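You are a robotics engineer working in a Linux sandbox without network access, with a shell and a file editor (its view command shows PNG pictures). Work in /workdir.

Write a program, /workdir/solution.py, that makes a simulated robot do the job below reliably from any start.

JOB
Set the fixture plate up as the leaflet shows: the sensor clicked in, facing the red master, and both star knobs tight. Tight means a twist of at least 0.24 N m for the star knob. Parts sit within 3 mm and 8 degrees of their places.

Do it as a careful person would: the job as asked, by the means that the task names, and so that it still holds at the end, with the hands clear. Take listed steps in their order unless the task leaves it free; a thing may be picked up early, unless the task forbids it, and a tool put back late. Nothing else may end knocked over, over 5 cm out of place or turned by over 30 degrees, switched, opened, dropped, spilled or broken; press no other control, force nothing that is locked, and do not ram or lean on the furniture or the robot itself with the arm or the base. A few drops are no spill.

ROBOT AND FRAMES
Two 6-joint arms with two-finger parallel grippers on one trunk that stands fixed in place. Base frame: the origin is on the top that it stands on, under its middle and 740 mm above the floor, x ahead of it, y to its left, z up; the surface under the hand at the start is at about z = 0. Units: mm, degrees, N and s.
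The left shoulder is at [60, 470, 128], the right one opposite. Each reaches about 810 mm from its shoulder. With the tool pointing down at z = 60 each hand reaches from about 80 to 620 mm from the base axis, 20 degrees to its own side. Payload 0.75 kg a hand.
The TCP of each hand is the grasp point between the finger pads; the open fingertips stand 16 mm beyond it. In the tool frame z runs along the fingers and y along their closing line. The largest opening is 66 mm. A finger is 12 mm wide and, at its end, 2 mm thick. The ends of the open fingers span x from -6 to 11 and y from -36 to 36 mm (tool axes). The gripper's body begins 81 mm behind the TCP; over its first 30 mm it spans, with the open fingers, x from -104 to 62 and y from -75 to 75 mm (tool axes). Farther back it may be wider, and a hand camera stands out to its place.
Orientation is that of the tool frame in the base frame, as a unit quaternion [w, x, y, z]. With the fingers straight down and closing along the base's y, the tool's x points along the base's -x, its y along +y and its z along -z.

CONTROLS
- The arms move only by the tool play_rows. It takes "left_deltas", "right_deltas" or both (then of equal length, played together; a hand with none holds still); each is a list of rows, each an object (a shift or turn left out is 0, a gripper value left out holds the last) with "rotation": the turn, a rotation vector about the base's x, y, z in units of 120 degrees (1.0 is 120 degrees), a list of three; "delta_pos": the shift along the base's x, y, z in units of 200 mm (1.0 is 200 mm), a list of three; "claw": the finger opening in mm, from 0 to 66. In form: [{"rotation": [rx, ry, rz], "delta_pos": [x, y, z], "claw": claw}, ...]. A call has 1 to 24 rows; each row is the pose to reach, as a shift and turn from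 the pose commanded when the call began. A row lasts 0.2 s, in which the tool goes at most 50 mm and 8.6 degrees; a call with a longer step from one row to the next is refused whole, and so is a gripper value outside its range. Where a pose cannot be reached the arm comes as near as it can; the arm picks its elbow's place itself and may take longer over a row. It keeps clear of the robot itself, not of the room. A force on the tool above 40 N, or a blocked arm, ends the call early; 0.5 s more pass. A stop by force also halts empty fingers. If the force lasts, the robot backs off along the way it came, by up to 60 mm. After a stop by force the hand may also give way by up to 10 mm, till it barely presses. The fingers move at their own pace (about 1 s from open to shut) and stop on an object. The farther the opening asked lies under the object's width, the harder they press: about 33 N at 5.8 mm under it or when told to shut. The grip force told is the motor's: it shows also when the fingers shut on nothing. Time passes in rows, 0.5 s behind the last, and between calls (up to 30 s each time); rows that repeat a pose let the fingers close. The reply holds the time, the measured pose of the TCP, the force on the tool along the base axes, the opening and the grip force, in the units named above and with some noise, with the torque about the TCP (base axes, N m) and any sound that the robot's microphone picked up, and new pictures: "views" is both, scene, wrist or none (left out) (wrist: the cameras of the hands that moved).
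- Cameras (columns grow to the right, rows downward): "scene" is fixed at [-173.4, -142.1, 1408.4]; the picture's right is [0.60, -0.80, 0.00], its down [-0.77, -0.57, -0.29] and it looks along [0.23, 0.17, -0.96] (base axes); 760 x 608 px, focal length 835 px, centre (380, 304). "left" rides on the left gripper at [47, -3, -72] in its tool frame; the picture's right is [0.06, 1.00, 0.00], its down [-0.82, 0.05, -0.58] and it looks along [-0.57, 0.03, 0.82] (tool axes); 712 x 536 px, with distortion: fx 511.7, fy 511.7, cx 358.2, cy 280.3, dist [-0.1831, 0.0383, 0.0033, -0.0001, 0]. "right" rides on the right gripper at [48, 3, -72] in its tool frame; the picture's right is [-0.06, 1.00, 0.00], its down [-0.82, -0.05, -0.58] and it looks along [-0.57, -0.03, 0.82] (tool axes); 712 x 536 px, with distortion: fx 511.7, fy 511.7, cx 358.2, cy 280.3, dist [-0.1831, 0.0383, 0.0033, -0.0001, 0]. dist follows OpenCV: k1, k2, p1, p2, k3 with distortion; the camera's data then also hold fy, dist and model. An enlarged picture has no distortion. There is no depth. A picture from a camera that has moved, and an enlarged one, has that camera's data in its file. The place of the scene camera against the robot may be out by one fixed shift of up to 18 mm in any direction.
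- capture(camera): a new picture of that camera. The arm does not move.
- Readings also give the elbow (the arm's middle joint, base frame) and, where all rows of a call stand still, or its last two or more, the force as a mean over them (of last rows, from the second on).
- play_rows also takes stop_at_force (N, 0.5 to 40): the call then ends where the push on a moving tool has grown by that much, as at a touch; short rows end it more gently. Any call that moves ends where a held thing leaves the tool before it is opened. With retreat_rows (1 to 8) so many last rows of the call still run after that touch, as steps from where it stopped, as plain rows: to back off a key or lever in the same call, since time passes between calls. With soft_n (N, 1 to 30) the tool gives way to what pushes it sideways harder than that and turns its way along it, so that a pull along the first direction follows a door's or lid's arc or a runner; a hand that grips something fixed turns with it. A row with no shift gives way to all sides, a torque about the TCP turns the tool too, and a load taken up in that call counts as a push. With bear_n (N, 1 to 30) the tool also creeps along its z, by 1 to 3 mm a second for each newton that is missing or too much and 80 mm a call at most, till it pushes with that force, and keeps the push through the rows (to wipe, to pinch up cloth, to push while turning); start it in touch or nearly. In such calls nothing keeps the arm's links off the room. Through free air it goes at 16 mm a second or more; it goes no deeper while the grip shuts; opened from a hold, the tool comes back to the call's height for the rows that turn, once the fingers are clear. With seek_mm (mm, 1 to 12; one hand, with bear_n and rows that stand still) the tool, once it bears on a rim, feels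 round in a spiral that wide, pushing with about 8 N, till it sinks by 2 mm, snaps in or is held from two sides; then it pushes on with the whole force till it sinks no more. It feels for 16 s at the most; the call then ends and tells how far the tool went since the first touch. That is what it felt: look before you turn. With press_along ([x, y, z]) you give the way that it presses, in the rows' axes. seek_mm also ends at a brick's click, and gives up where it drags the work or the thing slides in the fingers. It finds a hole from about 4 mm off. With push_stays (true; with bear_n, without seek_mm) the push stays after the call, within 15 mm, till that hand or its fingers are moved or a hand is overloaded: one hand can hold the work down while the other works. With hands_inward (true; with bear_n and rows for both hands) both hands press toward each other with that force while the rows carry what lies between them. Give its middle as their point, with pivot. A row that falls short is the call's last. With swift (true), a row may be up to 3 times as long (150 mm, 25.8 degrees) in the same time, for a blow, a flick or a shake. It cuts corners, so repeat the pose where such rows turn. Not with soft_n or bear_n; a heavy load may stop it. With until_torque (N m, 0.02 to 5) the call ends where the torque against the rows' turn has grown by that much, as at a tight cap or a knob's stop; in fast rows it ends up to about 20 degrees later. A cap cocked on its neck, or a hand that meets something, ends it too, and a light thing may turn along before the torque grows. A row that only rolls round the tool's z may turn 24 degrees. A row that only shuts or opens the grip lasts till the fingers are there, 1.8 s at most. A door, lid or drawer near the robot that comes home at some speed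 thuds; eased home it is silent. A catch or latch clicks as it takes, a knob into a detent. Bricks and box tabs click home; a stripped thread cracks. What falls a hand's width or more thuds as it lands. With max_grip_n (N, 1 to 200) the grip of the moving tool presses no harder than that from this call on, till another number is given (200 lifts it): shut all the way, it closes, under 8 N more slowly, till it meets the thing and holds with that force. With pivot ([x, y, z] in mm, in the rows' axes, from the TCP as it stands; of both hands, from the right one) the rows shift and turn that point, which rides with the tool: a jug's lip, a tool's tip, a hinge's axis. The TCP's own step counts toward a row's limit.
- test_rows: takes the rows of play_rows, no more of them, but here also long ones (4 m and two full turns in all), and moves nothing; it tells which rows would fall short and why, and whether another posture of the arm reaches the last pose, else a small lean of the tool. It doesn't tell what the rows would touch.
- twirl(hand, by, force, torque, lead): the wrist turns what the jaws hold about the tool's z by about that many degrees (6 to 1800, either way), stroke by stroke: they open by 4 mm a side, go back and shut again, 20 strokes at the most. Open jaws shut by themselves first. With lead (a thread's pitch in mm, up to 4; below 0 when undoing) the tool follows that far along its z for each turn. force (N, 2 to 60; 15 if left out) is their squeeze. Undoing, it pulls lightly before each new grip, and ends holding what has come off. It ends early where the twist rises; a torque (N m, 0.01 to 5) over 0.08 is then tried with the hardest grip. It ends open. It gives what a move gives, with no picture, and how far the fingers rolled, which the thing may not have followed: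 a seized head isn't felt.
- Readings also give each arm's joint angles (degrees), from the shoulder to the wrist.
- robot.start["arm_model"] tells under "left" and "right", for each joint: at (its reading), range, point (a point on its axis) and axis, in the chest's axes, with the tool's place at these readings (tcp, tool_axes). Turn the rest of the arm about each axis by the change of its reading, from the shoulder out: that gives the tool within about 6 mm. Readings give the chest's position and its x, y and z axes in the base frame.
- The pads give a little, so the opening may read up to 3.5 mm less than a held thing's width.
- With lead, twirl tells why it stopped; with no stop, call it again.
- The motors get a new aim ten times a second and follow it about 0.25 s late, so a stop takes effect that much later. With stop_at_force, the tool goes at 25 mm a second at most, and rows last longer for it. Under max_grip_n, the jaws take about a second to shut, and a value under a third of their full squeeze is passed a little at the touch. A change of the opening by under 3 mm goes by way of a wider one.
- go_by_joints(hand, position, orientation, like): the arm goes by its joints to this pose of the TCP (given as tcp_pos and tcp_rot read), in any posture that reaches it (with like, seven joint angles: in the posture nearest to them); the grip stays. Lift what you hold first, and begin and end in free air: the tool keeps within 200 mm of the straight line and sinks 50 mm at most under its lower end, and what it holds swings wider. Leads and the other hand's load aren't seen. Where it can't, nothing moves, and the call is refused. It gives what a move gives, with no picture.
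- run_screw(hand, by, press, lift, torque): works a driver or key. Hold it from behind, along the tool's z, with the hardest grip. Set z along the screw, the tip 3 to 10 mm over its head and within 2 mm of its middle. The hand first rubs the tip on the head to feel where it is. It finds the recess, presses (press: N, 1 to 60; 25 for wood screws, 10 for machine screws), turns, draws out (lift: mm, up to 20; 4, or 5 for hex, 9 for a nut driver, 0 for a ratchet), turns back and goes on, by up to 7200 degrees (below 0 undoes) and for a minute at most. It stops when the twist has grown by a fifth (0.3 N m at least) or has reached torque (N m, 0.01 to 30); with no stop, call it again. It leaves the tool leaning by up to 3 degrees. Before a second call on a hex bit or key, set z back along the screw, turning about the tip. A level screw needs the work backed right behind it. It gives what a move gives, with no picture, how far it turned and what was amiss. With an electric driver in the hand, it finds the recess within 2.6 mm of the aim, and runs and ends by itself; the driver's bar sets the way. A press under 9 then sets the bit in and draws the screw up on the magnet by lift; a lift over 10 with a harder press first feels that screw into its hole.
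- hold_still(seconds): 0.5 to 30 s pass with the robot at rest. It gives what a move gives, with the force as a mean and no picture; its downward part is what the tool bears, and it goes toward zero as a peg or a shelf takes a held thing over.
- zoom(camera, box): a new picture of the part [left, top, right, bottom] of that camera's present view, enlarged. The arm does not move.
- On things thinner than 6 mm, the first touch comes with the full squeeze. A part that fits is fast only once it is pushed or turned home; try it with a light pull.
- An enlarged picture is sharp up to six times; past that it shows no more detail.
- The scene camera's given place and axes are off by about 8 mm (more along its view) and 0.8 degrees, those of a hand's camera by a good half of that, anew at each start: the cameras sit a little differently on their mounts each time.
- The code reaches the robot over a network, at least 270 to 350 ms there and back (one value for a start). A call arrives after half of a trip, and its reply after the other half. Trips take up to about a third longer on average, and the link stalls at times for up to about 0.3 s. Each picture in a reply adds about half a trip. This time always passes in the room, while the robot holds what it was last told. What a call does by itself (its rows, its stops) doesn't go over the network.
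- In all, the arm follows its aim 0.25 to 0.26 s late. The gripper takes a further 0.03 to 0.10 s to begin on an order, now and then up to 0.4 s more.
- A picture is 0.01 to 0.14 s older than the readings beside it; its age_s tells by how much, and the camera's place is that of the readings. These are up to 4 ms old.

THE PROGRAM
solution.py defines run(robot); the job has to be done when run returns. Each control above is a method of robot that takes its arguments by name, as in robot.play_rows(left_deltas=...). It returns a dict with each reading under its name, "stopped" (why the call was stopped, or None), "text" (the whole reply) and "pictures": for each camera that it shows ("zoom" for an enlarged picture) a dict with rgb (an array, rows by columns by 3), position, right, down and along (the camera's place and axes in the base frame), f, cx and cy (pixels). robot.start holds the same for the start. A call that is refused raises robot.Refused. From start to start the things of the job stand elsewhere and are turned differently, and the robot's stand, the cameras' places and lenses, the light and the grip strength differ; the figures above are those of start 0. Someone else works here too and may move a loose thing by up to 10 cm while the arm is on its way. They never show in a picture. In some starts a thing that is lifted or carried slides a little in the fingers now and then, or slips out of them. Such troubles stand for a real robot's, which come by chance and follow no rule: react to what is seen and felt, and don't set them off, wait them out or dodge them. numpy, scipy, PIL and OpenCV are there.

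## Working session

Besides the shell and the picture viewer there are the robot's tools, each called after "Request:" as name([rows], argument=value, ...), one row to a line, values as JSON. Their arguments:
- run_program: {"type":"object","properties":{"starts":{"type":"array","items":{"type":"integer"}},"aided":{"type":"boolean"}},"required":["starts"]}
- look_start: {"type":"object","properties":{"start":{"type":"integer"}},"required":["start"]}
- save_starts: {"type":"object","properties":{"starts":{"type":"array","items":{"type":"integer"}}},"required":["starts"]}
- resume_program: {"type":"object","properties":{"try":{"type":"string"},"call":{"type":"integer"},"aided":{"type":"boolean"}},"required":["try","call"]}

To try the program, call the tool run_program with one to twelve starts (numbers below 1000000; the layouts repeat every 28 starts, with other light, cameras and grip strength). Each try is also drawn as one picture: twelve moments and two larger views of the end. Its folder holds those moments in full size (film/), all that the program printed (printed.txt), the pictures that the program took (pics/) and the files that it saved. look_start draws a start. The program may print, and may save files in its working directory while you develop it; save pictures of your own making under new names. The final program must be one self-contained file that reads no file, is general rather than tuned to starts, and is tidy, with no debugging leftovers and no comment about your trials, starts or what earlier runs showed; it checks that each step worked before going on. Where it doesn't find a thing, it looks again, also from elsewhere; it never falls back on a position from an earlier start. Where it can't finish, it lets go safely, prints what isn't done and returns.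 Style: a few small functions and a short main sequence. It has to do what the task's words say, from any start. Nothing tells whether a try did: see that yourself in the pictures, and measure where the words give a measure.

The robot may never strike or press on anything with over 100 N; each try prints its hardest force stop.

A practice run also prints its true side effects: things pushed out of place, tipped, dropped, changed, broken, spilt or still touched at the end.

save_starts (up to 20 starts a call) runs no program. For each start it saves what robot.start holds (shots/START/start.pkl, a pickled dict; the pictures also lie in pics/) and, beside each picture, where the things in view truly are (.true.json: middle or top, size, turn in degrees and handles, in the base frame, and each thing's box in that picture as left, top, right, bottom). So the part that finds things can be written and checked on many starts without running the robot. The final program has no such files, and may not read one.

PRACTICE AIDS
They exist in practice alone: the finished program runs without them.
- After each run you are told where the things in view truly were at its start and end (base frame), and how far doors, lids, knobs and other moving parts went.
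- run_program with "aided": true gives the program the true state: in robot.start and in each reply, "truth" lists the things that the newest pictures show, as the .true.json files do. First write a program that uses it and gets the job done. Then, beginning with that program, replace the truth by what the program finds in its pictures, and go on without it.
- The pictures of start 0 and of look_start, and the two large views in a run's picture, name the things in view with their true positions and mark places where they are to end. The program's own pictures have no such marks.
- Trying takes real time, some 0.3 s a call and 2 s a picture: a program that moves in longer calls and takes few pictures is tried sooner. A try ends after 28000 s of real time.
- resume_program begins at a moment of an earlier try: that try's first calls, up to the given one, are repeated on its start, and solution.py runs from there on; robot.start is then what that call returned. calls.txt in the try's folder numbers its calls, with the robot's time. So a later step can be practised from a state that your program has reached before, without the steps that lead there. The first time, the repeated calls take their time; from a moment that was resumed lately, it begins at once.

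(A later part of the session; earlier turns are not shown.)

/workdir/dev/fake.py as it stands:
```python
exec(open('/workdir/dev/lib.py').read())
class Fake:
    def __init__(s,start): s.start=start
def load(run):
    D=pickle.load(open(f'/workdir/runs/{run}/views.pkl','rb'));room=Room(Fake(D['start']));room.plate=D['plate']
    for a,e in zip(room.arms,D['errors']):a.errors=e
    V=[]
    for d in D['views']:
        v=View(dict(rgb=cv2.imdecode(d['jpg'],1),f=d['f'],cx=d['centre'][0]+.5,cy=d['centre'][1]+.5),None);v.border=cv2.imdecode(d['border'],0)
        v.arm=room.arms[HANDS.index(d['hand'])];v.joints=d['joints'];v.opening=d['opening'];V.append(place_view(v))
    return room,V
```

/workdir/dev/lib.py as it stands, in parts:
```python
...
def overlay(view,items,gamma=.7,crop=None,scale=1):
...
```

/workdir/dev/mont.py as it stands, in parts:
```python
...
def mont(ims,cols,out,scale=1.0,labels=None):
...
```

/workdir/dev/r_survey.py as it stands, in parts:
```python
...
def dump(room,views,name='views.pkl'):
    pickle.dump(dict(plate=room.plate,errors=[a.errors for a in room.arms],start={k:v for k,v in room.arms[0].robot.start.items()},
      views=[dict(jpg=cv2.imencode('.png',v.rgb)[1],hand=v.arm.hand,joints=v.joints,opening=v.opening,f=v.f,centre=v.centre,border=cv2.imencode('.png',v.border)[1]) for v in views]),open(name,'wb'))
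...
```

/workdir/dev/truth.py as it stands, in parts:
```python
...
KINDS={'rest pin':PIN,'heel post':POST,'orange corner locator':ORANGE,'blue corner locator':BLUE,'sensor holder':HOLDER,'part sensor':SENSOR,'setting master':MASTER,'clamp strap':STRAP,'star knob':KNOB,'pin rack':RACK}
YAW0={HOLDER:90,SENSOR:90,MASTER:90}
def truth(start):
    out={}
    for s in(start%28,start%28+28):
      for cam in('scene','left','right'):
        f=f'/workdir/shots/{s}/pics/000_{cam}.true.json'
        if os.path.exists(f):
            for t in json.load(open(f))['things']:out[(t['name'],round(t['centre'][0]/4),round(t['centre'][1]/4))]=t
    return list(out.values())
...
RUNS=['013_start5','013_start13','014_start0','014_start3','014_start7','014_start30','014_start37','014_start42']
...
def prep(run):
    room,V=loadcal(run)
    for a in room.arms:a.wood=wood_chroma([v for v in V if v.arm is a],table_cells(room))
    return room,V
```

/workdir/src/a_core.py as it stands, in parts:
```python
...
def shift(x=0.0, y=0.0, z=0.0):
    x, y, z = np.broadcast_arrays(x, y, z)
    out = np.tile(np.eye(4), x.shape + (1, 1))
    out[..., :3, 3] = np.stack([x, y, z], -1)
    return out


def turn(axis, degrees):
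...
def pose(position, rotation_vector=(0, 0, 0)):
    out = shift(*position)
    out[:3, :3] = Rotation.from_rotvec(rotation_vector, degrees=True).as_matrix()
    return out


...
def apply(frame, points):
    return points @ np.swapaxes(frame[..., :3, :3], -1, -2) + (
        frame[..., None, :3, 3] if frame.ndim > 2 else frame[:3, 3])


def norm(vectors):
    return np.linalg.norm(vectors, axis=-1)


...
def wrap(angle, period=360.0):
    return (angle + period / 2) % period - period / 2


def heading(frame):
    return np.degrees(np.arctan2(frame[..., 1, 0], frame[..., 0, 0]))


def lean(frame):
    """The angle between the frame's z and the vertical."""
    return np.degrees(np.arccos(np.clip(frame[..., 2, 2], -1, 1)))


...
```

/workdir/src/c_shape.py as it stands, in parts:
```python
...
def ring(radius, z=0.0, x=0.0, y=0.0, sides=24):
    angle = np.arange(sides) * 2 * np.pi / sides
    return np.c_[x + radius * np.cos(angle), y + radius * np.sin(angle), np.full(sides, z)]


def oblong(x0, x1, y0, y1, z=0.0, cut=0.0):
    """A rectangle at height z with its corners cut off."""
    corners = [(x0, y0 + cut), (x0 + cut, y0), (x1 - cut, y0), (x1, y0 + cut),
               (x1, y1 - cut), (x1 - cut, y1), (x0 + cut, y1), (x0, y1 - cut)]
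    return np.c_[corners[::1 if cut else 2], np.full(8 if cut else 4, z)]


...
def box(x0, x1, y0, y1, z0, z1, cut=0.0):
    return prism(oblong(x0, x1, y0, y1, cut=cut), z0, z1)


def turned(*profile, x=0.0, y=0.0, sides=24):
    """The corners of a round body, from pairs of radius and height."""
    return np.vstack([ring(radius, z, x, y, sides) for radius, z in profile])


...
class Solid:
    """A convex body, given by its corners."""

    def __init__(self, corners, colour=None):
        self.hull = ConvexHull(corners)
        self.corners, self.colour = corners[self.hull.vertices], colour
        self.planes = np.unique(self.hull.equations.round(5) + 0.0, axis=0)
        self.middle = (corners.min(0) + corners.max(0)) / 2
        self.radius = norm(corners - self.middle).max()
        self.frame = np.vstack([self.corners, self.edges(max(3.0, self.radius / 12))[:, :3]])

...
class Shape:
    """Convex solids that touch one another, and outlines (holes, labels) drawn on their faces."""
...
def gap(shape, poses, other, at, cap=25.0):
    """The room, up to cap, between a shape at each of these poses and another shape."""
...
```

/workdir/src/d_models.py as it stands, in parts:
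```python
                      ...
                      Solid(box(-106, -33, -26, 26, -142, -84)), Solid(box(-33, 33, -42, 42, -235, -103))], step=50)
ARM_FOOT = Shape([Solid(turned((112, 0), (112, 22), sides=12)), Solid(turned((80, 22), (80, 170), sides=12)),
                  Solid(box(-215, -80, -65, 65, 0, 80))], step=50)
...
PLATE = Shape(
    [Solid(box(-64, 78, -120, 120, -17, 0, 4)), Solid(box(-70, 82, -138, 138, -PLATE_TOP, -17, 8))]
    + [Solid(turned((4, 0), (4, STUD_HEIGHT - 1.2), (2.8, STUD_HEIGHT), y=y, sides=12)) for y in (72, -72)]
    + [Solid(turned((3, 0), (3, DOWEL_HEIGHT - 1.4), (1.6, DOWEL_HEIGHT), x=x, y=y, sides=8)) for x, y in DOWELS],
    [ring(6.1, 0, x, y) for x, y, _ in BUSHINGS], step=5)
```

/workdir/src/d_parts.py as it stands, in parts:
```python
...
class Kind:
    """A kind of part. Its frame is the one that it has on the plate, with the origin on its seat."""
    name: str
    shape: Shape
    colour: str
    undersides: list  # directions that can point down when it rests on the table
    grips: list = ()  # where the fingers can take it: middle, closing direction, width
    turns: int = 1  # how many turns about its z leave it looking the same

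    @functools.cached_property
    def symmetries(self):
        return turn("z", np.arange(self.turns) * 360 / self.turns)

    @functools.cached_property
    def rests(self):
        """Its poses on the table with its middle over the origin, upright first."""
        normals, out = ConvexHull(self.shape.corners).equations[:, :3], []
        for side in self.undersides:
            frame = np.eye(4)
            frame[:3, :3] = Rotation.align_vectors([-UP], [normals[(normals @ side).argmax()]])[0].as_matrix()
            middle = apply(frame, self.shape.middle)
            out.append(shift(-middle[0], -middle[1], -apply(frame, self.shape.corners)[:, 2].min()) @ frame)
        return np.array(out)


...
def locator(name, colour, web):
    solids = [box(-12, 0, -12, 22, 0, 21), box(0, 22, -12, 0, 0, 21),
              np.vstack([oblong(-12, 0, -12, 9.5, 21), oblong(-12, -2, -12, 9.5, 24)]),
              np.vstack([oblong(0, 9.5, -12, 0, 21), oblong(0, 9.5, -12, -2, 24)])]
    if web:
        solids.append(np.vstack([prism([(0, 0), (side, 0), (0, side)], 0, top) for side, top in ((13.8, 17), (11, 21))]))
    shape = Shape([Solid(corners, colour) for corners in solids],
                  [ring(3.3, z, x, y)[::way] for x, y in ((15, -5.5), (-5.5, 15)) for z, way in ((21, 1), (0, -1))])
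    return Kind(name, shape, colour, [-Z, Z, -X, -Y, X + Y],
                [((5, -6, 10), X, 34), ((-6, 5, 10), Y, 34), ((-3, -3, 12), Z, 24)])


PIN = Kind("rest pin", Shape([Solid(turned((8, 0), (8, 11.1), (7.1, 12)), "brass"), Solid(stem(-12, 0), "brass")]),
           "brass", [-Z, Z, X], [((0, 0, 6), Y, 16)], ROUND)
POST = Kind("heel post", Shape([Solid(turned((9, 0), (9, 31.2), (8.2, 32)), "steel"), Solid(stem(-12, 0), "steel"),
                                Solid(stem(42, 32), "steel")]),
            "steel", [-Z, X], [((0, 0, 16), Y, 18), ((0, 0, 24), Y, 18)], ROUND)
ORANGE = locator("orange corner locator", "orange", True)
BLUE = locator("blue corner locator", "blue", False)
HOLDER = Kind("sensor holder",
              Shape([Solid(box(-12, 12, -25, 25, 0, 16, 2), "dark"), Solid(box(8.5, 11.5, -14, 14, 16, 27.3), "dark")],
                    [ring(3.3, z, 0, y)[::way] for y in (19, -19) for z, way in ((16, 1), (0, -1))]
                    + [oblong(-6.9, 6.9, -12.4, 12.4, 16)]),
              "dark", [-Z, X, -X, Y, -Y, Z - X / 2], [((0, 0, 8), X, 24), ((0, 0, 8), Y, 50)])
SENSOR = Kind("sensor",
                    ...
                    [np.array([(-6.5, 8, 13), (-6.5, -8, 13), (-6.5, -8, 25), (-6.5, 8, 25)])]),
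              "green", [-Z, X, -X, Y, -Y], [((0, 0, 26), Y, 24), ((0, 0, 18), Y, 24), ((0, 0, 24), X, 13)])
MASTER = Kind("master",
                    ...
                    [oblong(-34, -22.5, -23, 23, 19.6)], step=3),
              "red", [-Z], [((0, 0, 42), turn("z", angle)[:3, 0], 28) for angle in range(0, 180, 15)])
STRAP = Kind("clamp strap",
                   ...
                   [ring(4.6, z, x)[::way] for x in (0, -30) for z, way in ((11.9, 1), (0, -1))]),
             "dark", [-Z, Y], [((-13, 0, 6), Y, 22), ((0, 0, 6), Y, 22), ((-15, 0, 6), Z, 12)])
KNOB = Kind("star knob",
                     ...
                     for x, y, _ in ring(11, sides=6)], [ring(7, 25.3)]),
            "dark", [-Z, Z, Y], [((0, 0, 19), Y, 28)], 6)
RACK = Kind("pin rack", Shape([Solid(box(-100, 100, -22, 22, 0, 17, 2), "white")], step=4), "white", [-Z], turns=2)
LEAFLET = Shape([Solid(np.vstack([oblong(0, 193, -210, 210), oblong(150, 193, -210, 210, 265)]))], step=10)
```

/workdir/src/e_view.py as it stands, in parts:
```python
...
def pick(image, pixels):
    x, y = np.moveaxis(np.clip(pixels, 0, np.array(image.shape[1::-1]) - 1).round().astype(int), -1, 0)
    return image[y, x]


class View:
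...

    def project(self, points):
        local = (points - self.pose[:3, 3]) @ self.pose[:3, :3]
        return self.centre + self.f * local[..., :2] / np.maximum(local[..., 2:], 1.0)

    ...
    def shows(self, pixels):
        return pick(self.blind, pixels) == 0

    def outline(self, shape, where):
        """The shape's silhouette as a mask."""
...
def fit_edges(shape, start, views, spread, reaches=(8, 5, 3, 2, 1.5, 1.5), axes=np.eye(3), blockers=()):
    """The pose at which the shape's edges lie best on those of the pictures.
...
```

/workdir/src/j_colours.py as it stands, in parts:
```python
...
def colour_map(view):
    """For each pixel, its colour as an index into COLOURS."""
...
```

View /workdir/tmp/m.png

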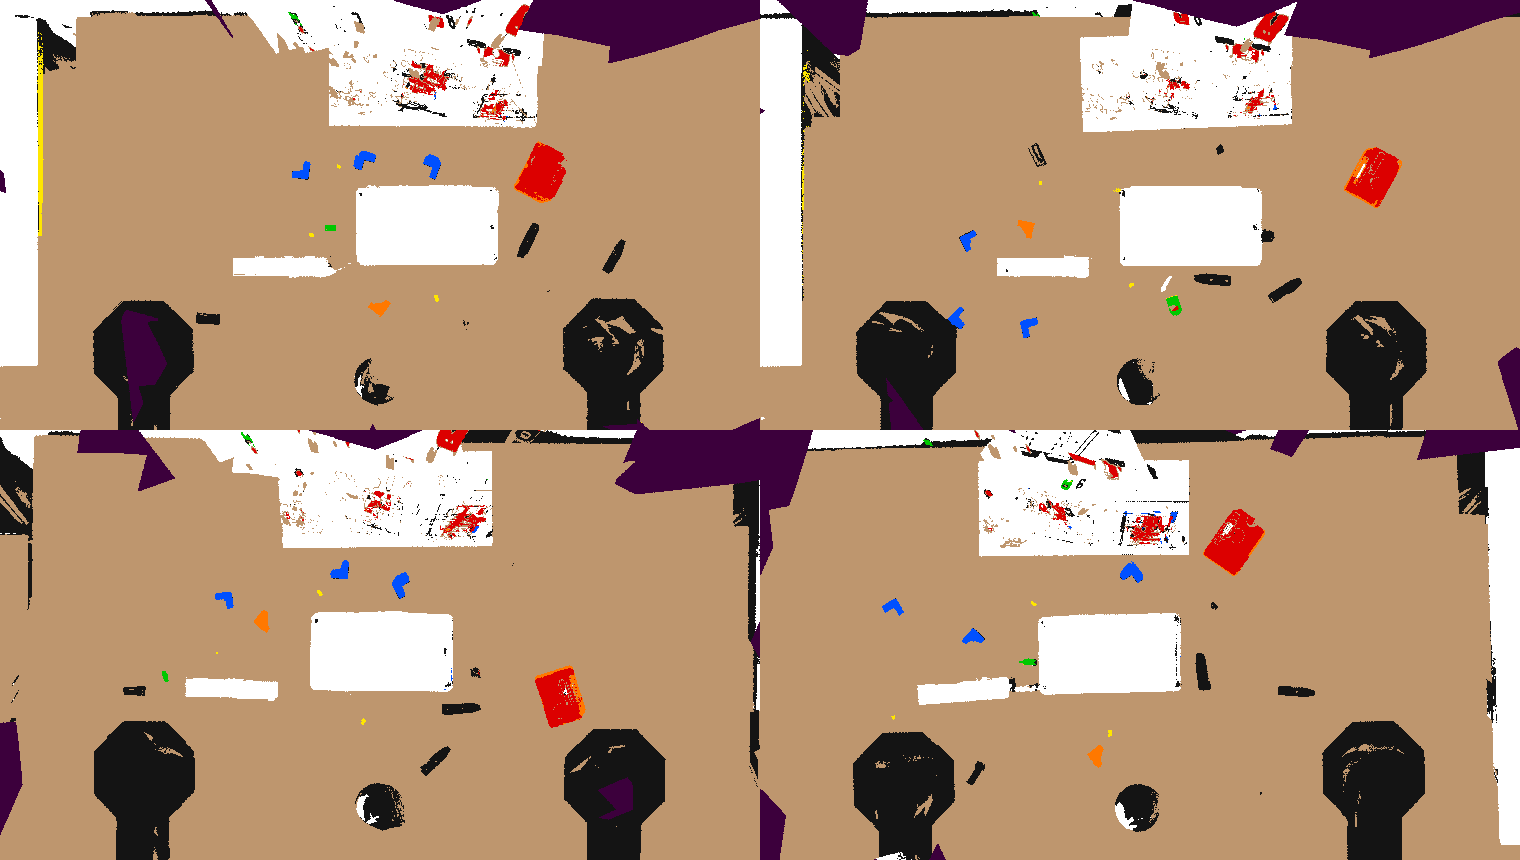

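```bash
cd /workdir && python3 - <<'E'
s=open('src/d_models.py').read()
s=s.replace('''ARM_FOOT = Shape([Solid(turned((112, 0), (112, 22), sides=12)),''','''ARM_FOOT = Shape([Solid(box(-102, 102, -102, 102, 0, 22, 59)),''')
open('src/d_models.py','w').write(s)
s=open('src/d_parts.py').read()
s=s.replace('''    colour: str
''','''    colours: str  # its main colour, then others that show on it
''')
s=s.replace('''           "brass", [-Z, Z, X]''','''           "brass", [-Z, Z, X]''')
s=s.replace('''            "steel", [-Z, X],''','''            "light dark", [-Z, X],''')
s=s.replace('''              "dark", [-Z, X, -X, Y''','''              "dark light", [-Z, X, -X, Y''')
s=s.replace('''              "green", [-Z''','''              "green light dark red orange", [-Z''')
s=s.replace('''              "red", [-Z]''','''              "red orange dark light", [-Z]''')
s=s.replace('''             "dark", [-Z, Y]''','''             "dark light", [-Z, Y]''')
s=s.replace('''            "dark", [-Z, Z, Y]''','''            "dark red light", [-Z, Z, Y]''')
s=s.replace('''step=4), "white", [-Z]''','''step=4), "light dark", [-Z]''')
import re
s=re.sub(r', "(brass|steel|dark|green|orange|red|white)"\)(?!\n(BLUE|HOLDER))',')',s)
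s=s.replace('[Solid(corners, colour) for corners in solids]','[Solid(corners) for corners in solids]')
open('src/d_parts.py','w').write(s)
s=open('src/c_shape.py').read()
s=s.replace('corners, colour=None','corners').replace('self.corners, self.colour = corners[self.hull.vertices], colour','self.corners = corners[self.hull.vertices]')
open('src/c_shape.py','w').write(s)
E
cat > src/k_search.py <<'E'


# ---------------------------------------------------------------- finding things

@dataclass(eq=False)
class Part:
    kind: Kind
    pose: np.ndarray
    score: float = 0.0

    @property
    def middle(self):
        return apply(self.pose, self.kind.shape.middle)


def grid(low, high, z, step):
    """A level grid of points; rows go along y and columns along x."""
    x, y = np.meshgrid(np.arange(low[0], high[0] + step / 2, step), np.arange(low[1], high[1] + step / 2, step))
    return np.stack([x, y, np.full_like(x, z)], -1)


def cast(shape, where, eye, z, step):
    """The shadow that the shape casts from eye onto the level z: a mask, and the grid index of its corner."""
    shadows = []
    for solid in shape.solids:
        rays = apply(where, solid.corners) - eye
        shadows.append((eye[:2] + rays[:, :2] * (z - eye[2]) / rays[:, 2:]) / step)
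    low = np.floor(np.vstack(shadows).min(0)).astype(int)
    mask = np.zeros((np.ceil(np.vstack(shadows).max(0)).astype(int) - low + 1)[::-1], np.float32)
    for shadow in shadows:
        cv2.fillConvexPoly(mask, cv2.convexHull(((shadow - low) * 8).round().astype(np.int32)), 1, shift=3)
    return mask, low


class Search:
    """Looks for things in some views. What is known already is left out of them."""

    def __init__(self, views, known):
        self.views, self.known = views, []
        self.maps = [view.colours.copy() for view in views]
        for shape, at in known:
            self.leave_out(shape, at)

    def leave_out(self, shape, at):
        self.known.append((shape, at))
        for view, colours in zip(self.views, self.maps):
            colours[cv2.dilate(view.outline(shape, at), np.ones((7, 7))) > 0] = 0

    def colours_at(self, points):
        return np.array([pick(colours, view.project(points)) for view, colours in zip(self.views, self.maps)])

    def spots(self, colour, low, high, heights):
        """Places where most views that show them have this colour, the clearest first."""
        shares = []
        for z in heights:
            points = grid(low, high, z, 3.0)
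            seen = self.colours_at(points)
            hits, looks = (cv2.blur(np.float32(mask.sum(0)), (3, 3)) for mask in (seen == COLOURS.index(colour), seen))
            shares.append(hits / (cv2.blur(np.float32((seen > 0).sum(0)), (3, 3)) + 0.3))
        share = cv2.GaussianBlur(np.max(shares, 0), (0, 0), 1.2)
        while share.max() > 0.25:
            at = np.unravel_index(share.argmax(), share.shape)
            yield np.r_[points[at][:2], heights[np.array(shares)[:, at[0], at[1]].argmax()]]
            share[norm(points - points[at]) < 16] = 0

    def best_views(self, spot, count=5):
        """The indices of the nearest views that show the spot and what lies round it."""
        shown = (self.colours_at(spot + ring(12, sides=8)) > 0).mean(1)
        order = np.argsort([norm(view.pose[:3, 3] - spot) / (0.2 + share) for view, share in zip(self.views, shown)])
        return [i for i in order if shown[i] > 0.3][:count]

    def guesses(self, kind, spot, chosen, floor):
        """Poses round the spot in which the kind's outline covers the most of its colours, the best first."""
        step = 1.0 if kind.shape.radius < 50 else 2.5
        reach, half = int(0.8 * kind.shape.radius / step), int((2 * kind.shape.radius + 90) / step)
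        corner = np.round(spot[:2] / step).astype(int) - half
        points = grid(corner * step, (corner + 2 * half) * step, floor + 12, step)
        main, *others = kind.colours.split()
        worth = np.float32([1 if name == main else 0.3 if name in others else -1 for name in COLOURS])
        worth[:2] = 0, -0.15 if kind is POST else -1
        maps = [worth[pick(self.maps[i], self.views[i].project(points))] for i in chosen]
        out = []
        for rest in kind.rests:
            for yaw in np.arange(0, 360 / (kind.turns if abs(rest[2, 2]) > 0.99 else 1), 7.5 if step > 1 else 15):
                where, total = shift(*(corner + half) * step, floor) @ turn("z", yaw) @ rest, 0
                for i, image in zip(chosen, maps):
                    mask, low = cast(kind.shape, where, self.views[i].pose[:3, 3], floor + 12, step)
                    x, y = np.maximum(low - corner - reach, 0)
                    total += cv2.matchTemplate(image[y:y + mask.shape[0] + 2 * reach, x:x + mask.shape[1] + 2 * reach],
                                               mask, cv2.TM_CCORR)
                _, merit, _, at = cv2.minMaxLoc(total)
                out.append((merit * step ** 2 / len(maps), shift(*(np.array(at) - reach) * step) @ where))
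        return sorted(out, key=lambda guess: -guess[0])

    def find(self, kind, spot, floor=0.0):
        """The kind's best pose round the spot, or None."""
        chosen = self.best_views(spot)
        if not chosen:
            return None
        guesses, tried, fits = self.guesses(kind, spot, chosen, floor), [], []
        views = [self.views[i] for i in chosen]
        blockers = [(shape, at) for shape, at in self.known if norm(apply(at, shape.middle) - spot) < shape.radius + 120]
        for merit, where in guesses:
            if merit > 30 and merit > 0.7 * guesses[0][0] and len(tried) < 6 and all(
                    mismatch(kind, where, other)[1] > 35 for other in tried):
                tried.append(where)
                fits.append(fit_edges(kind.shape, where, views, [3, 3, 1.5, 1, 1, 10], (6, 4, 3, 2, 1.5), blockers=blockers))
        if not fits:
            return None
        best = max(fits, key=lambda fit: fit.score)
        leaning = fit_edges(kind.shape, best.pose, views, [4, 4, 4, 12, 12, 10], (8, 6, 4, 3, 2, 1.5), blockers=blockers)
        best = leaning if leaning.score > best.score + 0.05 else best
        part = Part(kind, best.pose, best.score)
        part.dbg = (guesses[0][0], best.samples, len(chosen), sorted([f.score for f in fits])[::-1][:3], leaning.score)
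        return part


def mismatch(kind, where, other):
    """How far two poses of a part are apart, in mm and degrees, allowing for its symmetry."""
    traces = np.trace((where @ kind.symmetries)[:, :3, :3] @ other[:3, :3].T, axis1=1, axis2=2)
    return (norm(apply(where, kind.shape.middle) - apply(other, kind.shape.middle)),
            np.degrees(np.arccos(np.clip((traces.max() - 1) / 2, -1, 1))))


def find_leaflet(search):
    """The stand's pose, from the line where it meets the wood."""
    points = grid((380, -620), (640, 620), 0, 2.0)
    seen = search.colours_at(points)
    solid = np.float32(np.clip(((seen > 1).sum(0) - 4 * (seen == 1).sum(0)) / ((seen > 0).sum(0) + 0.3), -1, 1))
    pattern, best = np.full((230, 40), -1, np.float32), (0, None)
    pattern[10:-10, 15:] = 1
    for yaw in np.arange(-20, 20.1, 1):
        spin = cv2.getRotationMatrix2D((65, 310), yaw, 1)
        _, merit, _, at = cv2.minMaxLoc(cv2.matchTemplate(cv2.warpAffine(solid, spin, solid.shape[::-1]), pattern, cv2.TM_CCORR))
        if merit > best[0]:
            at = cv2.invertAffineTransform(spin) @ [at[0] + 14.5, at[1] + 114.5, 1]
            best = merit, shift(*(points[0, 0, :2] + 2 * at)) @ turn("z", yaw)
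    return best[1] if best[0] > 0.4 * pattern.size else None
E
python3 - <<'E'
s=open('src/e_view.py').read()
s=s.replace('''    def project(self, points):''','''    @functools.cached_property
    def colours(self):
        return colour_map(self)

    def project(self, points):''')
open('src/e_view.py','w').write(s)
E
cat > dev/t_leaf.py <<'E'
exec(open('dev/truth.py').read())
ims=[]
for run in RUNS[:6]:
    room,V=prep(run);t=time.time()
    S=Search(V,room.robot_parts+[(PLATE,room.plate)])
    L=find_leaflet(S);print(run,L[:2,3],heading(L),time.time()-t)
    cs=apply(L,np.array([[0,210,0],[60,210,120],[0,-210,0],[60,-210,120.]]))
    sc=[v.shows(v.project(cs[:2])).sum()+v.shows(v.project(cs[:1]+ring(30))).mean() for v in V]
    ims.append(overlay(V[int(np.argmax(sc))],[(LEAFLET,L)],1))
mont(ims,3,'tmp/m.png',.6)
E
python3 dev/t_leaf.py
```

```text
013_start5 [ 507. -107.] 0.0 3.696422576904297
013_start13 [502.39 -97.32] 2.0 3.18005633354187
014_start0 [525.29 -16.74] 1.0 3.0172741413116455
014_start3 [509. 111.] 0.0 3.3811144828796387
014_start7 [489.  85.] 0.0 3.298734664916992
014_start30 [495.19  54.1 ] 4.0 3.1294424533843994
```

View /workdir/tmp/m.png

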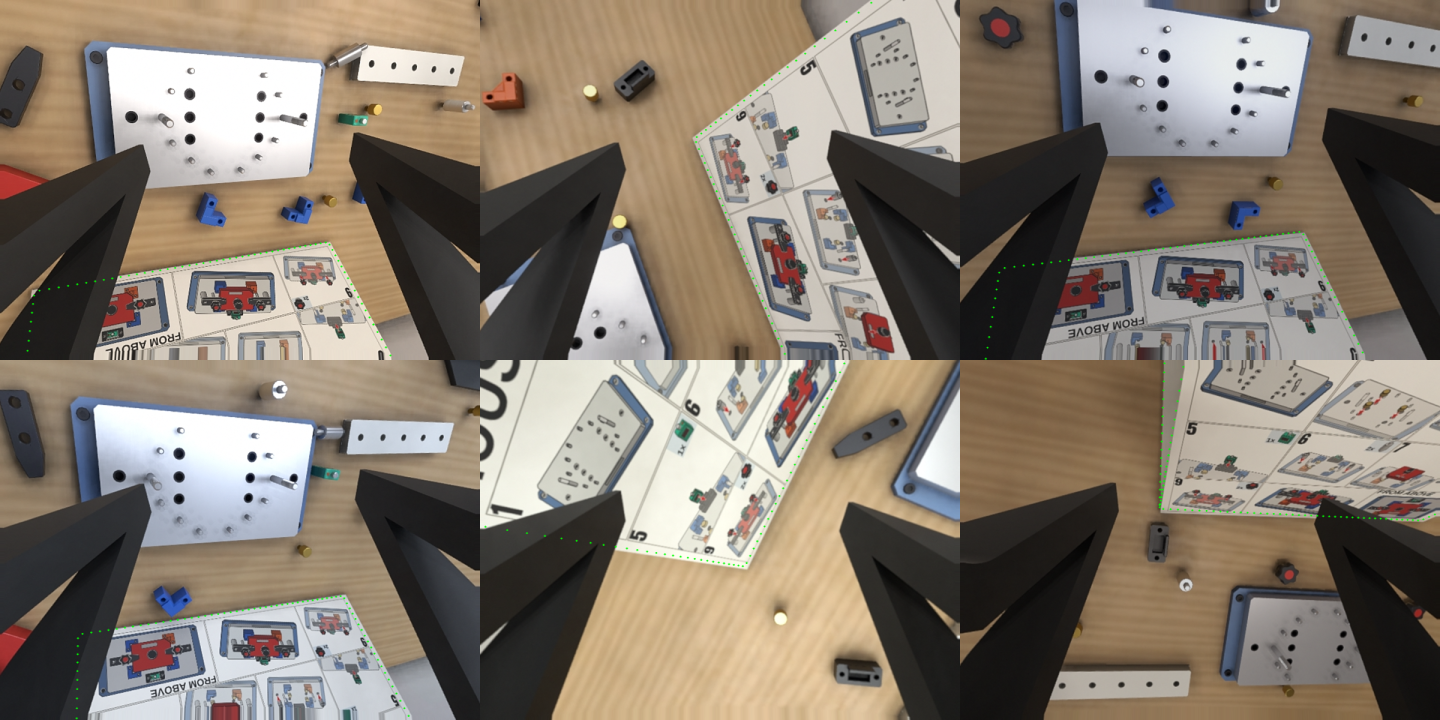

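```bash
cd /workdir && cat >> src/k_search.py <<'E'


def find_parts(search, wanted, low, high, floor=0.0):
    """Looks between two corners for these kinds, and gives the parts found. Those that fit best count first."""
    parts, wanted = [], list(wanted)
    for colour in COLOURS[2:]:
        kinds = {kind for kind in wanted if kind.colours.split()[0] == colour}
        heights = floor + np.array([8, 20, 44] if POST in kinds else [8, 20])
        spots = itertools.islice(search.spots(colour, low, high, heights), 14) if kinds else ()
        found = [search.find(kind, spot, floor) for spot in spots for kind in kinds]
        for part in sorted(filter(None, found), key=lambda part: -part.score):
            if part.kind in wanted and part.score > 0.3 and not any(overlap(part, other) for other in parts):
                wanted.remove(part.kind)
                parts.append(part)
                search.leave_out(part.kind.shape, part.pose)
            else: search.__dict__.setdefault('rej',[]).append(part)
    return parts


def overlap(part, other):
    return gap(part.kind.shape, part.pose[None], other.kind.shape, other.pose)[0] < -2.5
E
cat > dev/t_find.py <<'E'
exec(open('dev/truth.py').read())
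ALL=[PIN]*3+[POST]*2+[ORANGE]+[BLUE]*3+[HOLDER,SENSOR,MASTER]+[STRAP]*2+[KNOB]*2+[RACK]
def show(p,T):
    ts=[t for t in T if KINDS.get(t['name']) is p.kind]
    s=''
    if ts:
        t=min(ts,key=lambda t:norm(p.middle-t['centre']));s=f"d{(p.middle-t['centre']).round()} yaw{wrap(heading(p.pose)-YAW0.get(p.kind,0)-t['yaw'],360/p.kind.turns):.0f} tilt {t['tilt']}"
    return f"{p.kind.name[:10]:10s} {p.middle.round()} lean {lean(p.pose):.0f} sc {p.score:.2f} {s} | {p.dbg[0]:.0f} n{p.dbg[1]} v{p.dbg[2]} {np.array(p.dbg[3])} {p.dbg[4]:.2f}"
for run in [RUNS[int(i)] for i in sys.argv[1:]]:
    room,V=prep(run);t=time.time();T=truth(int(run.split('start')[1]))
    S=Search(V,room.robot_parts+[(PLATE,room.plate)])
    S.leave_out(LEAFLET,find_leaflet(S))
    P=find_parts(S,ALL,(-40,-650),(620,650));print(run,len(P),time.time()-t)
    for p in P:print('  ',show(p,T))
    for p in S.rej:
        if all(norm(p.middle-q.middle)>6 or p.kind is not q.kind for q in P) and p.score>.2:print('  REJ',show(p,T))
    pickle.dump([(p.kind.name,p.pose) for p in P],open(f'runs/{run}/parts.pkl','wb'))
E
python3 dev/t_find.py 0 1; python3 - <<'E'
exec(open('dev/truth.py').read())
room,V=prep(RUNS[2]);S=Search(V,room.robot_parts+[(PLATE,room.plate)]);L=find_leaflet(S)
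for top in (130,140,150,160,170):
    sh=Shape([Solid(np.vstack([oblong(0, 193, -210, 210), oblong(top, 193, -210, 210, 265)]))], step=5)
    f=fit_edges(sh,L,V,[3,3,1,.1,.1,1]);print(top,f.score,f.pose[:3,3]-L[:3,3])
E
```

```text
013_start5 14 171.41791892051697
   rest pin   [425.  81.  12.] lean 0 sc 0.75 d[-1.  5. -0.] yaw0 tilt 0 | 346 n408 v5 [0.75] 0.76
   rest pin   [425.  81.  12.] lean 0 sc 0.74 d[-1.  5. -0.] yaw-2 tilt 0 | 181 n322 v5 [0.74] 0.75
   rest pin   [425.  80.  12.] lean 0 sc 0.74 d[-1.  4.  0.] yaw-2 tilt 0 | 205 n383 v5 [0.74 0.28 0.27] 0.75
   orange cor [149.   0.  12.] lean 0 sc 0.68 d[-1.  3.  0.] yaw1 tilt 0 | 1114 n1294 v5 [0.68 0.62 0.27] 0.68
   master     [ 411. -326.   27.] lean 0 sc 0.72 d[1. 5. 1.] yaw0 tilt 0 | 6311 n1035 v5 [0.72 0.55 0.27] 0.72
   sensor     [303.  97.  20.] lean 0 sc 0.71 d[-1.  4. -1.] yaw1 tilt 0 | 330 n1258 v5 [0.71 0.63 0.3 ] 0.71
   blue corne [418. 157.  12.] lean 0 sc 0.74 d[-2.  5. -0.] yaw1 tilt 0 | 813 n919 v5 [0.74 0.65 0.4 ] 0.74
   blue corne [418. 157.  12.] lean 0 sc 0.73 d[-2.  5. -0.] yaw1 tilt 0 | 887 n990 v5 [0.73 0.61 0.38] 0.73
   blue corne [418. 157.  12.] lean 0 sc 0.72 d[-2.  5. -0.] yaw1 tilt 0 | 780 n883 v5 [0.72 0.64 0.41] 0.72
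   clamp stra [ 276. -296.    6.] lean 0 sc 0.83 d[1. 4. 0.] yaw0 tilt 0 | 1275 n1114 v5 [0.83 0.43 0.32] 0.84
   clamp stra [ 276. -296.    6.] lean 1 sc 0.81 d[ 1.  4. -0.] yaw0 tilt 0 | 1123 n1001 v5 [0.81 0.38 0.31] 0.81
   sensor hol [121. 343.  13.] lean 0 sc 0.78 d[-3.  3. -1.] yaw0 tilt 0 | 865 n1365 v5 [0.78 0.63 0.3 ] 0.78
   star knob  [ 177. -331.   13.] lean 0 sc 0.66 d[ 1.  4. -0.] yaw-0 tilt 0 | 174 n1027 v5 [0.66 0.28 0.26] 0.66
   pin rack   [228. 194.   8.] lean 0 sc 0.85 d[-2.  4. -1.] yaw0 tilt 0 | 7335 n843 v5 [0.85] 0.85
  REJ rest pin   [288. 134.  12.] lean 1 sc 0.71 d[-2.  5. -0.] yaw6 tilt 0 | 279 n366 v5 [0.71] 0.69
  REJ rest pin   [ 167. -113.   12.] lean 1 sc 0.69 d[0. 3. 0.] yaw-2 tilt 0 | 274 n388 v5 [0.69 0.29] 0.69
  REJ rest pin   [288. 134.  12.] lean 0 sc 0.67 d[-2.  5. -0.] yaw7 tilt 0 | 153 n355 v5 [0.67 0.22] 0.67
  REJ rest pin   [ 164. -115.   13.] lean 180 sc 0.30 d[-3.  1.  1.] yaw-5 tilt 0 | 215 n541 v5 [0.3  0.21 0.2 ] 0.31
  REJ orange cor [139.  -7.  12.] lean 1 sc 0.28 d[-11.  -4.   0.] yaw-130 tilt 0 | 819 n1283 v5 [0.28 0.26 0.26] 0.28
  REJ blue corne [434.  27.  12.] lean 1 sc 0.68 d[-1.  5. -0.] yaw-1 tilt 0 | 1212 n1338 v5 [0.68 0.64 0.31] 0.68
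  REJ blue corne [ 421. -101.   12.] lean 0 sc 0.67 d[-1.  6. -0.] yaw1 tilt 0 | 1035 n1257 v5 [0.67 0.45 0.16] 0.67
  REJ blue corne [ 421. -101.   12.] lean 0 sc 0.66 d[-1.  6.  0.] yaw1 tilt 0 | 1076 n1200 v5 [0.66 0.62 0.17] 0.67
  REJ blue corne [ 421. -101.   12.] lean 0 sc 0.66 d[-1.  6.  0.] yaw1 tilt 0 | 1198 n1292 v5 [0.66 0.63 0.19] 0.66
  REJ blue corne [ 421. -101.   12.] lean 0 sc 0.66 d[-1.  6.  0.] yaw1 tilt 0 | 1178 n1292 v5 [0.66 0.63 0.2 ] 0.66
  REJ blue corne [434.  27.  12.] lean 1 sc 0.66 d[-1.  5. -0.] yaw-1 tilt 0 | 1136 n1219 v5 [0.66 0.62 0.3 ] 0.66
  REJ blue corne [434.  27.  12.] lean 1 sc 0.65 d[-1.  5. -0.] yaw-0 tilt 0 | 1187 n1260 v5 [0.65 0.62 0.3 ] 0.65
  REJ blue corne [434.  27.  12.] lean 1 sc 0.65 d[-1.  5. -0.] yaw-0 tilt 0 | 1164 n1260 v5 [0.65 0.62 0.3 ] 0.65
  REJ blue corne [434.  27.  12.] lean 1 sc 0.63 d[-1.  5. -0.] yaw-0 tilt 0 | 1019 n1142 v5 [0.63 0.6  0.27] 0.63
  REJ blue corne [434.  27.  12.] lean 1 sc 0.61 d[-1.  5. -0.] yaw-0 tilt 0 | 847 n975 v5 [0.61 0.59 0.23] 0.61
  REJ clamp stra [ 246. -469.    7.] lean 1 sc 0.79 d[1. 5. 1.] yaw1 tilt 0 | 1350 n1126 v5 [0.79 0.45 0.31] 0.79
  REJ clamp stra [ 246. -469.    7.] lean 1 sc 0.79 d[1. 5. 1.] yaw1 tilt 0 | 1343 n1126 v5 [0.79 0.45 0.31] 0.79
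  REJ clamp stra [ 246. -469.    7.] lean 1 sc 0.79 d[1. 5. 1.] yaw1 tilt 0 | 1343 n1126 v5 [0.79 0.45 0.31] 0.79
  REJ clamp stra [ 246. -470.    7.] lean 1 sc 0.75 d[1. 4. 1.] yaw1 tilt 0 | 1344 n1156 v5 [0.75 0.43 0.31] 0.75
  REJ clamp stra [ 246. -470.    7.] lean 1 sc 0.73 d[1. 4. 1.] yaw1 tilt 0 | 909 n964 v5 [0.73 0.38 0.32] 0.75
  REJ clamp stra [120. 356.   7.] lean 1 sc 0.38 d[-155.  656.    1.] yaw-65 tilt 0 | 783 n935 v5 [0.38 0.29 0.29] 0.38
  REJ clamp stra [120. 356.   7.] lean 1 sc 0.35 d[-155.  656.    1.] yaw-65 tilt 0 | 830 n955 v5 [0.35 0.3  0.28] 0.34
  REJ clamp stra [120. 356.   7.] lean 1 sc 0.35 d[-155.  656.    1.] yaw-65 tilt 0 | 830 n955 v5 [0.35 0.3  0.28] 0.34
  REJ sensor hol [ 238. -464.   12.] lean 1 sc 0.33 d[ 114. -804.   -2.] yaw67 tilt 0 | 668 n1137 v5 [0.33 0.31 0.3 ] 0.35
  REJ sensor hol [ 280. -299.   14.] lean 83 sc 0.32 d[ 156. -639.    0.] yaw-108 tilt 0 | 880 n988 v5 [0.26 0.25 0.25] 0.32
  REJ sensor hol [ 241. -465.   11.] lean 0 sc 0.31 d[ 117. -805.   -3.] yaw66 tilt 0 | 911 n1303 v5 [0.31 0.3  0.29] 0.36
  REJ sensor hol [ 241. -465.   11.] lean 0 sc 0.31 d[ 117. -805.   -3.] yaw66 tilt 0 | 906 n1303 v5 [0.31 0.29 0.28] 0.36
  REJ sensor hol [ 275. -296.   14.] lean 83 sc 0.31 d[ 151. -636.   -0.] yaw-110 tilt 0 | 817 n890 v5 [0.25 0.25 0.24] 0.31
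  REJ sensor hol [ 246. -473.   11.] lean 90 sc 0.31 d[ 122. -813.   -3.] yaw170 tilt 0 | 916 n998 v5 [0.31 0.29 0.28] 0.32
  REJ star knob  [ 233. -463.   13.] lean 179 sc 0.29 d[  57. -128.    0.] yaw30 tilt 0 | 556 n719 v5 [0.29 0.22 0.2 ] 0.29
  REJ sensor hol [ 251. -472.    8.] lean 150 sc 0.28 d[ 127. -812.   -6.] yaw-113 tilt 0 | 859 n1097 v5 [0.28 0.26 0.26] 0.26
  REJ sensor hol [ 283. -299.   15.] lean 3 sc 0.28 d[ 159. -639.    1.] yaw68 tilt 0 | 930 n1524 v5 [0.28 0.28 0.25] 0.27
  REJ star knob  [121. 337.  14.] lean 90 sc 0.27 d[  4. 506.   1.] yaw24 tilt 0 | 521 n752 v5 [0.27 0.27 0.25] 0.30
  REJ star knob  [ 260. -477.   13.] lean 180 sc 0.27 d[  84. -142.    0.] yaw26 tilt 0 | 517 n718 v5 [0.27 0.22 0.22] 0.30
  REJ star knob  [ 230. -461.   13.] lean 180 sc 0.26 d[  54. -126.   -0.] yaw-29 tilt 0 | 419 n608 v5 [0.26 0.23 0.22] 0.29
  REJ star knob  [119. 356.  13.] lean 90 sc 0.25 d[  2. 525.   0.] yaw-9 tilt 0 | 600 n839 v5 [0.25 0.24 0.24] 0.23
  REJ star knob  [ 290. -303.   12.] lean 180 sc 0.25 d[114.  32.  -1.] yaw28 tilt 0 | 522 n764 v5 [0.25 0.19 0.18] 0.25
  REJ sensor hol [ 273. -297.   12.] lean 90 sc 0.24 d[ 149. -637.   -2.] yaw5 tilt 0 | 969 n1001 v5 [0.24 0.22 0.2 ] 0.26
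  REJ star knob  [120. 353.  14.] lean 90 sc 0.24 d[  3. 522.   1.] yaw11 tilt 0 | 602 n819 v5 [0.24 0.24 0.24] 0.27
  REJ star knob  [ 259. -477.   15.] lean 90 sc 0.23 d[  83. -142.    2.] yaw-11 tilt 0 | 544 n757 v5 [0.23 0.23 0.22] 0.22
  REJ star knob  [ 259. -477.   15.] lean 90 sc 0.23 d[  83. -142.    2.] yaw-11 tilt 0 | 546 n757 v5 [0.23 0.23 0.21] 0.22
  REJ sensor hol [ 271. -296.   12.] lean 90 sc 0.23 d[ 147. -636.   -2.] yaw109 tilt 0 | 816 n988 v5 [0.23 0.21 0.19] 0.24
  REJ pin rack   [228. 185.   8.] lean 0 sc 0.67 d[-2. -5. -1.] yaw0 tilt 0 | 4332 n525 v5 [0.67] 0.68
  REJ pin rack   [228. 185.   8.] lean 0 sc 0.66 d[-2. -5. -1.] yaw0 tilt 0 | 3702 n478 v5 [0.66] 0.66
  REJ heel post  [242. 121.  13.] lean 90 sc 0.21 d[20. 50.  0.] yaw-6 tilt 71 | 803 n821 v5 [0.21 0.18 0.13] 0.22
  REJ heel post  [216. 121.  17.] lean 91 sc 0.20 d[-6. 50.  4.] yaw-2 tilt 71 | 920 n857 v5 [0.11 0.09 0.09] 0.20
013_start13 14 143.5544617176056
   rest pin   [391. 199.  12.] lean 0 sc 0.65 d[-4. -2. -0.] yaw4 tilt 0 | 142 n301 v5 [0.65] 0.66
   rest pin   [190.  13.  12.] lean 1 sc 0.65 d[-3. -3. -0.] yaw6 tilt 0 | 231 n339 v5 [0.65 0.2 ] 0.66
   rest pin   [190.  13.  12.] lean 1 sc 0.65 d[-3. -3. -0.] yaw6 tilt 0 | 166 n339 v5 [0.65 0.23 0.21] 0.66
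   orange cor [300. 229.  12.] lean 0 sc 0.66 d[-4. -3.  0.] yaw0 tilt 0 | 993 n1258 v5 [0.66 0.61 0.24] 0.66
   master     [ 406. -467.   26.] lean 0 sc 0.69 d[-2. -3. -0.] yaw-0 tilt 0 | 7459 n756 v3 [0.69 0.57 0.21] 0.69
   sensor     [147. -70.   6.] lean 88 sc 0.61 d[-2. -3. -1.] yaw-2 tilt 90 | 504 n870 v5 [0.61 0.6  0.44] 0.61
   blue corne [102. 219.  13.] lean 0 sc 0.69 d[-4. -3.  1.] yaw0 tilt 0 | 791 n413 v2 [0.69 0.63] 0.69
   blue corne [102. 219.  13.] lean 0 sc 0.69 d[-4. -3.  1.] yaw0 tilt 0 | 792 n413 v2 [0.69 0.63] 0.69
   blue corne [124. 358.  13.] lean 0 sc 0.66 d[-4. -4.  1.] yaw1 tilt 0 | 819 n1089 v5 [0.66 0.59 0.27] 0.66
   clamp stra [ 201. -145.    6.] lean 0 sc 0.75 d[-2. -2.  0.] yaw-0 tilt 0 | 1008 n1108 v5 [0.75 0.26 0.19] 0.75
   clamp stra [ 201. -145.    6.] lean 1 sc 0.75 d[-2. -2.  0.] yaw-0 tilt 0 | 1092 n1162 v5 [0.75 0.25 0.15] 0.75
   sensor hol [447. 205.  13.] lean 0 sc 0.68 d[-3. -2. -1.] yaw0 tilt 0 | 745 n987 v4 [0.68 0.56 0.34] 0.67
   star knob  [ 285. -254.   13.] lean 2 sc 0.63 d[-2. -3.  0.] yaw-1 tilt 3 | 488 n807 v5 [0.63 0.22 0.21] 0.63
   pin rack   [227. 187.   9.] lean 0 sc 0.83  | 6462 n698 v5 [0.83] 0.82
  REJ rest pin   [375.  41.  12.] lean 1 sc 0.61 d[-2. -3.  0.] yaw5 tilt 0 | 226 n339 v5 [0.61] 0.61
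  REJ rest pin   [377.  46.  12.] lean 180 sc 0.21 d[-0.  2.  0.] yaw6 tilt 0 | 116 n482 v5 [0.21 0.19 0.17] 0.26
  REJ blue corne [277. 339.  13.] lean 1 sc 0.66 d[-4. -3.  1.] yaw1 tilt 0 | 490 n787 v4 [0.44 0.29 0.28] 0.66
  REJ blue corne [277. 339.  13.] lean 0 sc 0.65 d[-4. -3.  1.] yaw1 tilt 0 | 916 n780 v3 [0.65 0.62 0.24] 0.66
  REJ blue corne [277. 339.  13.] lean 0 sc 0.65 d[-4. -3.  1.] yaw1 tilt 0 | 927 n780 v3 [0.65 0.62 0.24] 0.66
  REJ blue corne [277. 339.  13.] lean 0 sc 0.65 d[-4. -3.  1.] yaw1 tilt 0 | 886 n780 v3 [0.65 0.62 0.24] 0.66
  REJ blue corne [277. 339.  13.] lean 1 sc 0.64 d[-4. -3.  1.] yaw1 tilt 0 | 716 n851 v4 [0.64 0.59 0.27] 0.64
  REJ blue corne [277. 339.  13.] lean 1 sc 0.64 d[-4. -3.  1.] yaw1 tilt 0 | 765 n851 v4 [0.64 0.59 0.27] 0.64
  REJ blue corne [130. 374.  12.] lean 0 sc 0.27 d[ 2. 12.  0.] yaw116 tilt 0 | 699 n956 v5 [0.27 0.24 0.23] 0.25
  REJ clamp stra [ 180. -292.    5.] lean 0 sc 0.72 d[-2. -3. -1.] yaw0 tilt 0 | 1572 n1136 v5 [0.72 0.35 0.3 ] 0.72
  REJ clamp stra [ 180. -292.    6.] lean 0 sc 0.70 d[-2. -3. -0.] yaw0 tilt 0 | 1759 n1245 v5 [0.7  0.35 0.33] 0.70
  REJ clamp stra [ 180. -292.    6.] lean 0 sc 0.70 d[-2. -3. -0.] yaw0 tilt 0 | 1759 n1245 v5 [0.7  0.35 0.33] 0.70
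  REJ sensor hol [ 174. -294.   -2.] lean 139 sc 0.35 d[-276. -501.  -16.] yaw-83 tilt 0 | 1166 n1030 v5 [0.23 0.18 0.17] 0.35
  REJ sensor hol [ 174. -281.    6.] lean 137 sc 0.30 d[-276. -488.   -8.] yaw-83 tilt 0 | 1256 n1039 v5 [0.24 0.19 0.16] 0.30
  REJ sensor hol [ 175. -281.    7.] lean 137 sc 0.30 d[-275. -488.   -7.] yaw-83 tilt 0 | 1281 n1041 v5 [0.23 0.19 0.17] 0.30
  REJ sensor hol [551. 610.  10.] lean 87 sc 0.29 d[101. 403.  -4.] yaw-41 tilt 0 | 1251 n784 v3 [0.29 0.16 0.14] 0.29
  REJ clamp stra [562. 602.  11.] lean 87 sc 0.29 d[359. 745.   5.] yaw-85 tilt 0 | 1232 n734 v3 [0.29 0.28 0.25] 0.32
  REJ clamp stra [459. 210.   6.] lean 1 sc 0.28 d[256. 353.  -0.] yaw-58 tilt 0 | 390 n878 v4 [0.28 0.21 0.19] 0.29
  REJ clamp stra [582. 608.   4.] lean 2 sc 0.26 d[379. 751.  -2.] yaw-85 tilt 0 | 1404 n810 v3 [0.26 0.23 0.18] 0.23
  REJ clamp stra [579. 608.   3.] lean 2 sc 0.26 d[376. 751.  -3.] yaw-85 tilt 0 | 1390 n810 v3 [0.26 0.24 0.18] 0.24
  REJ clamp stra [578. 608.   3.] lean 2 sc 0.25 d[375. 751.  -3.] yaw-85 tilt 0 | 1295 n810 v3 [0.25 0.23 0.14] 0.24
  REJ star knob  [446. 202.  14.] lean 180 sc 0.25 d[ -6. 357.   1.] yaw11 tilt 0 | 542 n453 v4 [0.25 0.25 0.22] 0.26
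  REJ sensor hol [549. 610.  10.] lean 87 sc 0.24 d[ 99. 403.  -4.] yaw-15 tilt 0 | 1233 n820 v3 [0.24 0.16 0.14] 0.28
  REJ sensor hol [ 200. -154.   13.] lean 1 sc 0.24 d[-250. -361.   -1.] yaw-121 tilt 0 | 848 n1371 v5 [0.24 0.22 0.16] 0.24
  REJ sensor hol [ 200. -151.   14.] lean 3 sc 0.24 d[-250. -358.   -0.] yaw59 tilt 0 | 910 n1546 v5 [0.24 0.24 0.17] 0.25
  REJ star knob  [ 199. -162.   15.] lean 91 sc 0.23 d[-88.  89.   2.] yaw10 tilt 3 | 497 n696 v5 [0.23 0.15 0.15] 0.24
  REJ sensor hol [ 285. -225.    7.] lean 152 sc 0.22 d[-165. -432.   -7.] yaw76 tilt 0 | 216 n376 v5 [0.22 0.16 0.16] 0.24
  REJ star knob  [445. 202.  12.] lean 0 sc 0.22 d[ -7. 357.  -1.] yaw22 tilt 0 | 558 n651 v4 [0.22 0.22 0.22] 0.25
  REJ clamp stra [ 271. -233.    5.] lean 0 sc 0.22 d[89. 56. -1.] yaw12 tilt 0 | 193 n219 v5 [0.22 0.21 0.17] 0.22
  REJ clamp stra [435. 200.   6.] lean 1 sc 0.20 d[232. 343.   0.] yaw109 tilt 0 | 422 n741 v4 [0.2 0.2 0.2] 0.25
  REJ pin rack   [227. 180.  10.] lean 1 sc 0.68  | 2317 n361 v5 [0.68] 0.65
  REJ pin rack   [227. 180.   9.] lean 1 sc 0.53  | 1574 n316 v5 [0.53 0.13 0.07] 0.55
  REJ heel post  [213. 114.  11.] lean 90 sc 0.22 d[149.  56. -16.] yaw-7 tilt 0 | 742 n756 v5 [0.22 0.21 0.12] 0.23
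  REJ heel post  [241. 114.  19.] lean 80 sc 0.21 d[ 44. 166.  10.] yaw-2 tilt 90 | 900 n902 v5 [0.13 0.13 0.08] 0.21
130 0.6258902806288955 [-3.29 -0.45  4.21]
140 0.6517477650907563 [-3.32 -0.36  4.25]
150 0.7059578019931824 [-3.62 -0.21  4.64]
160 0.7044352855015358 [-3.8  -0.14  4.86]
170 0.6735361998838 [-3.69 -0.16  4.71]
```

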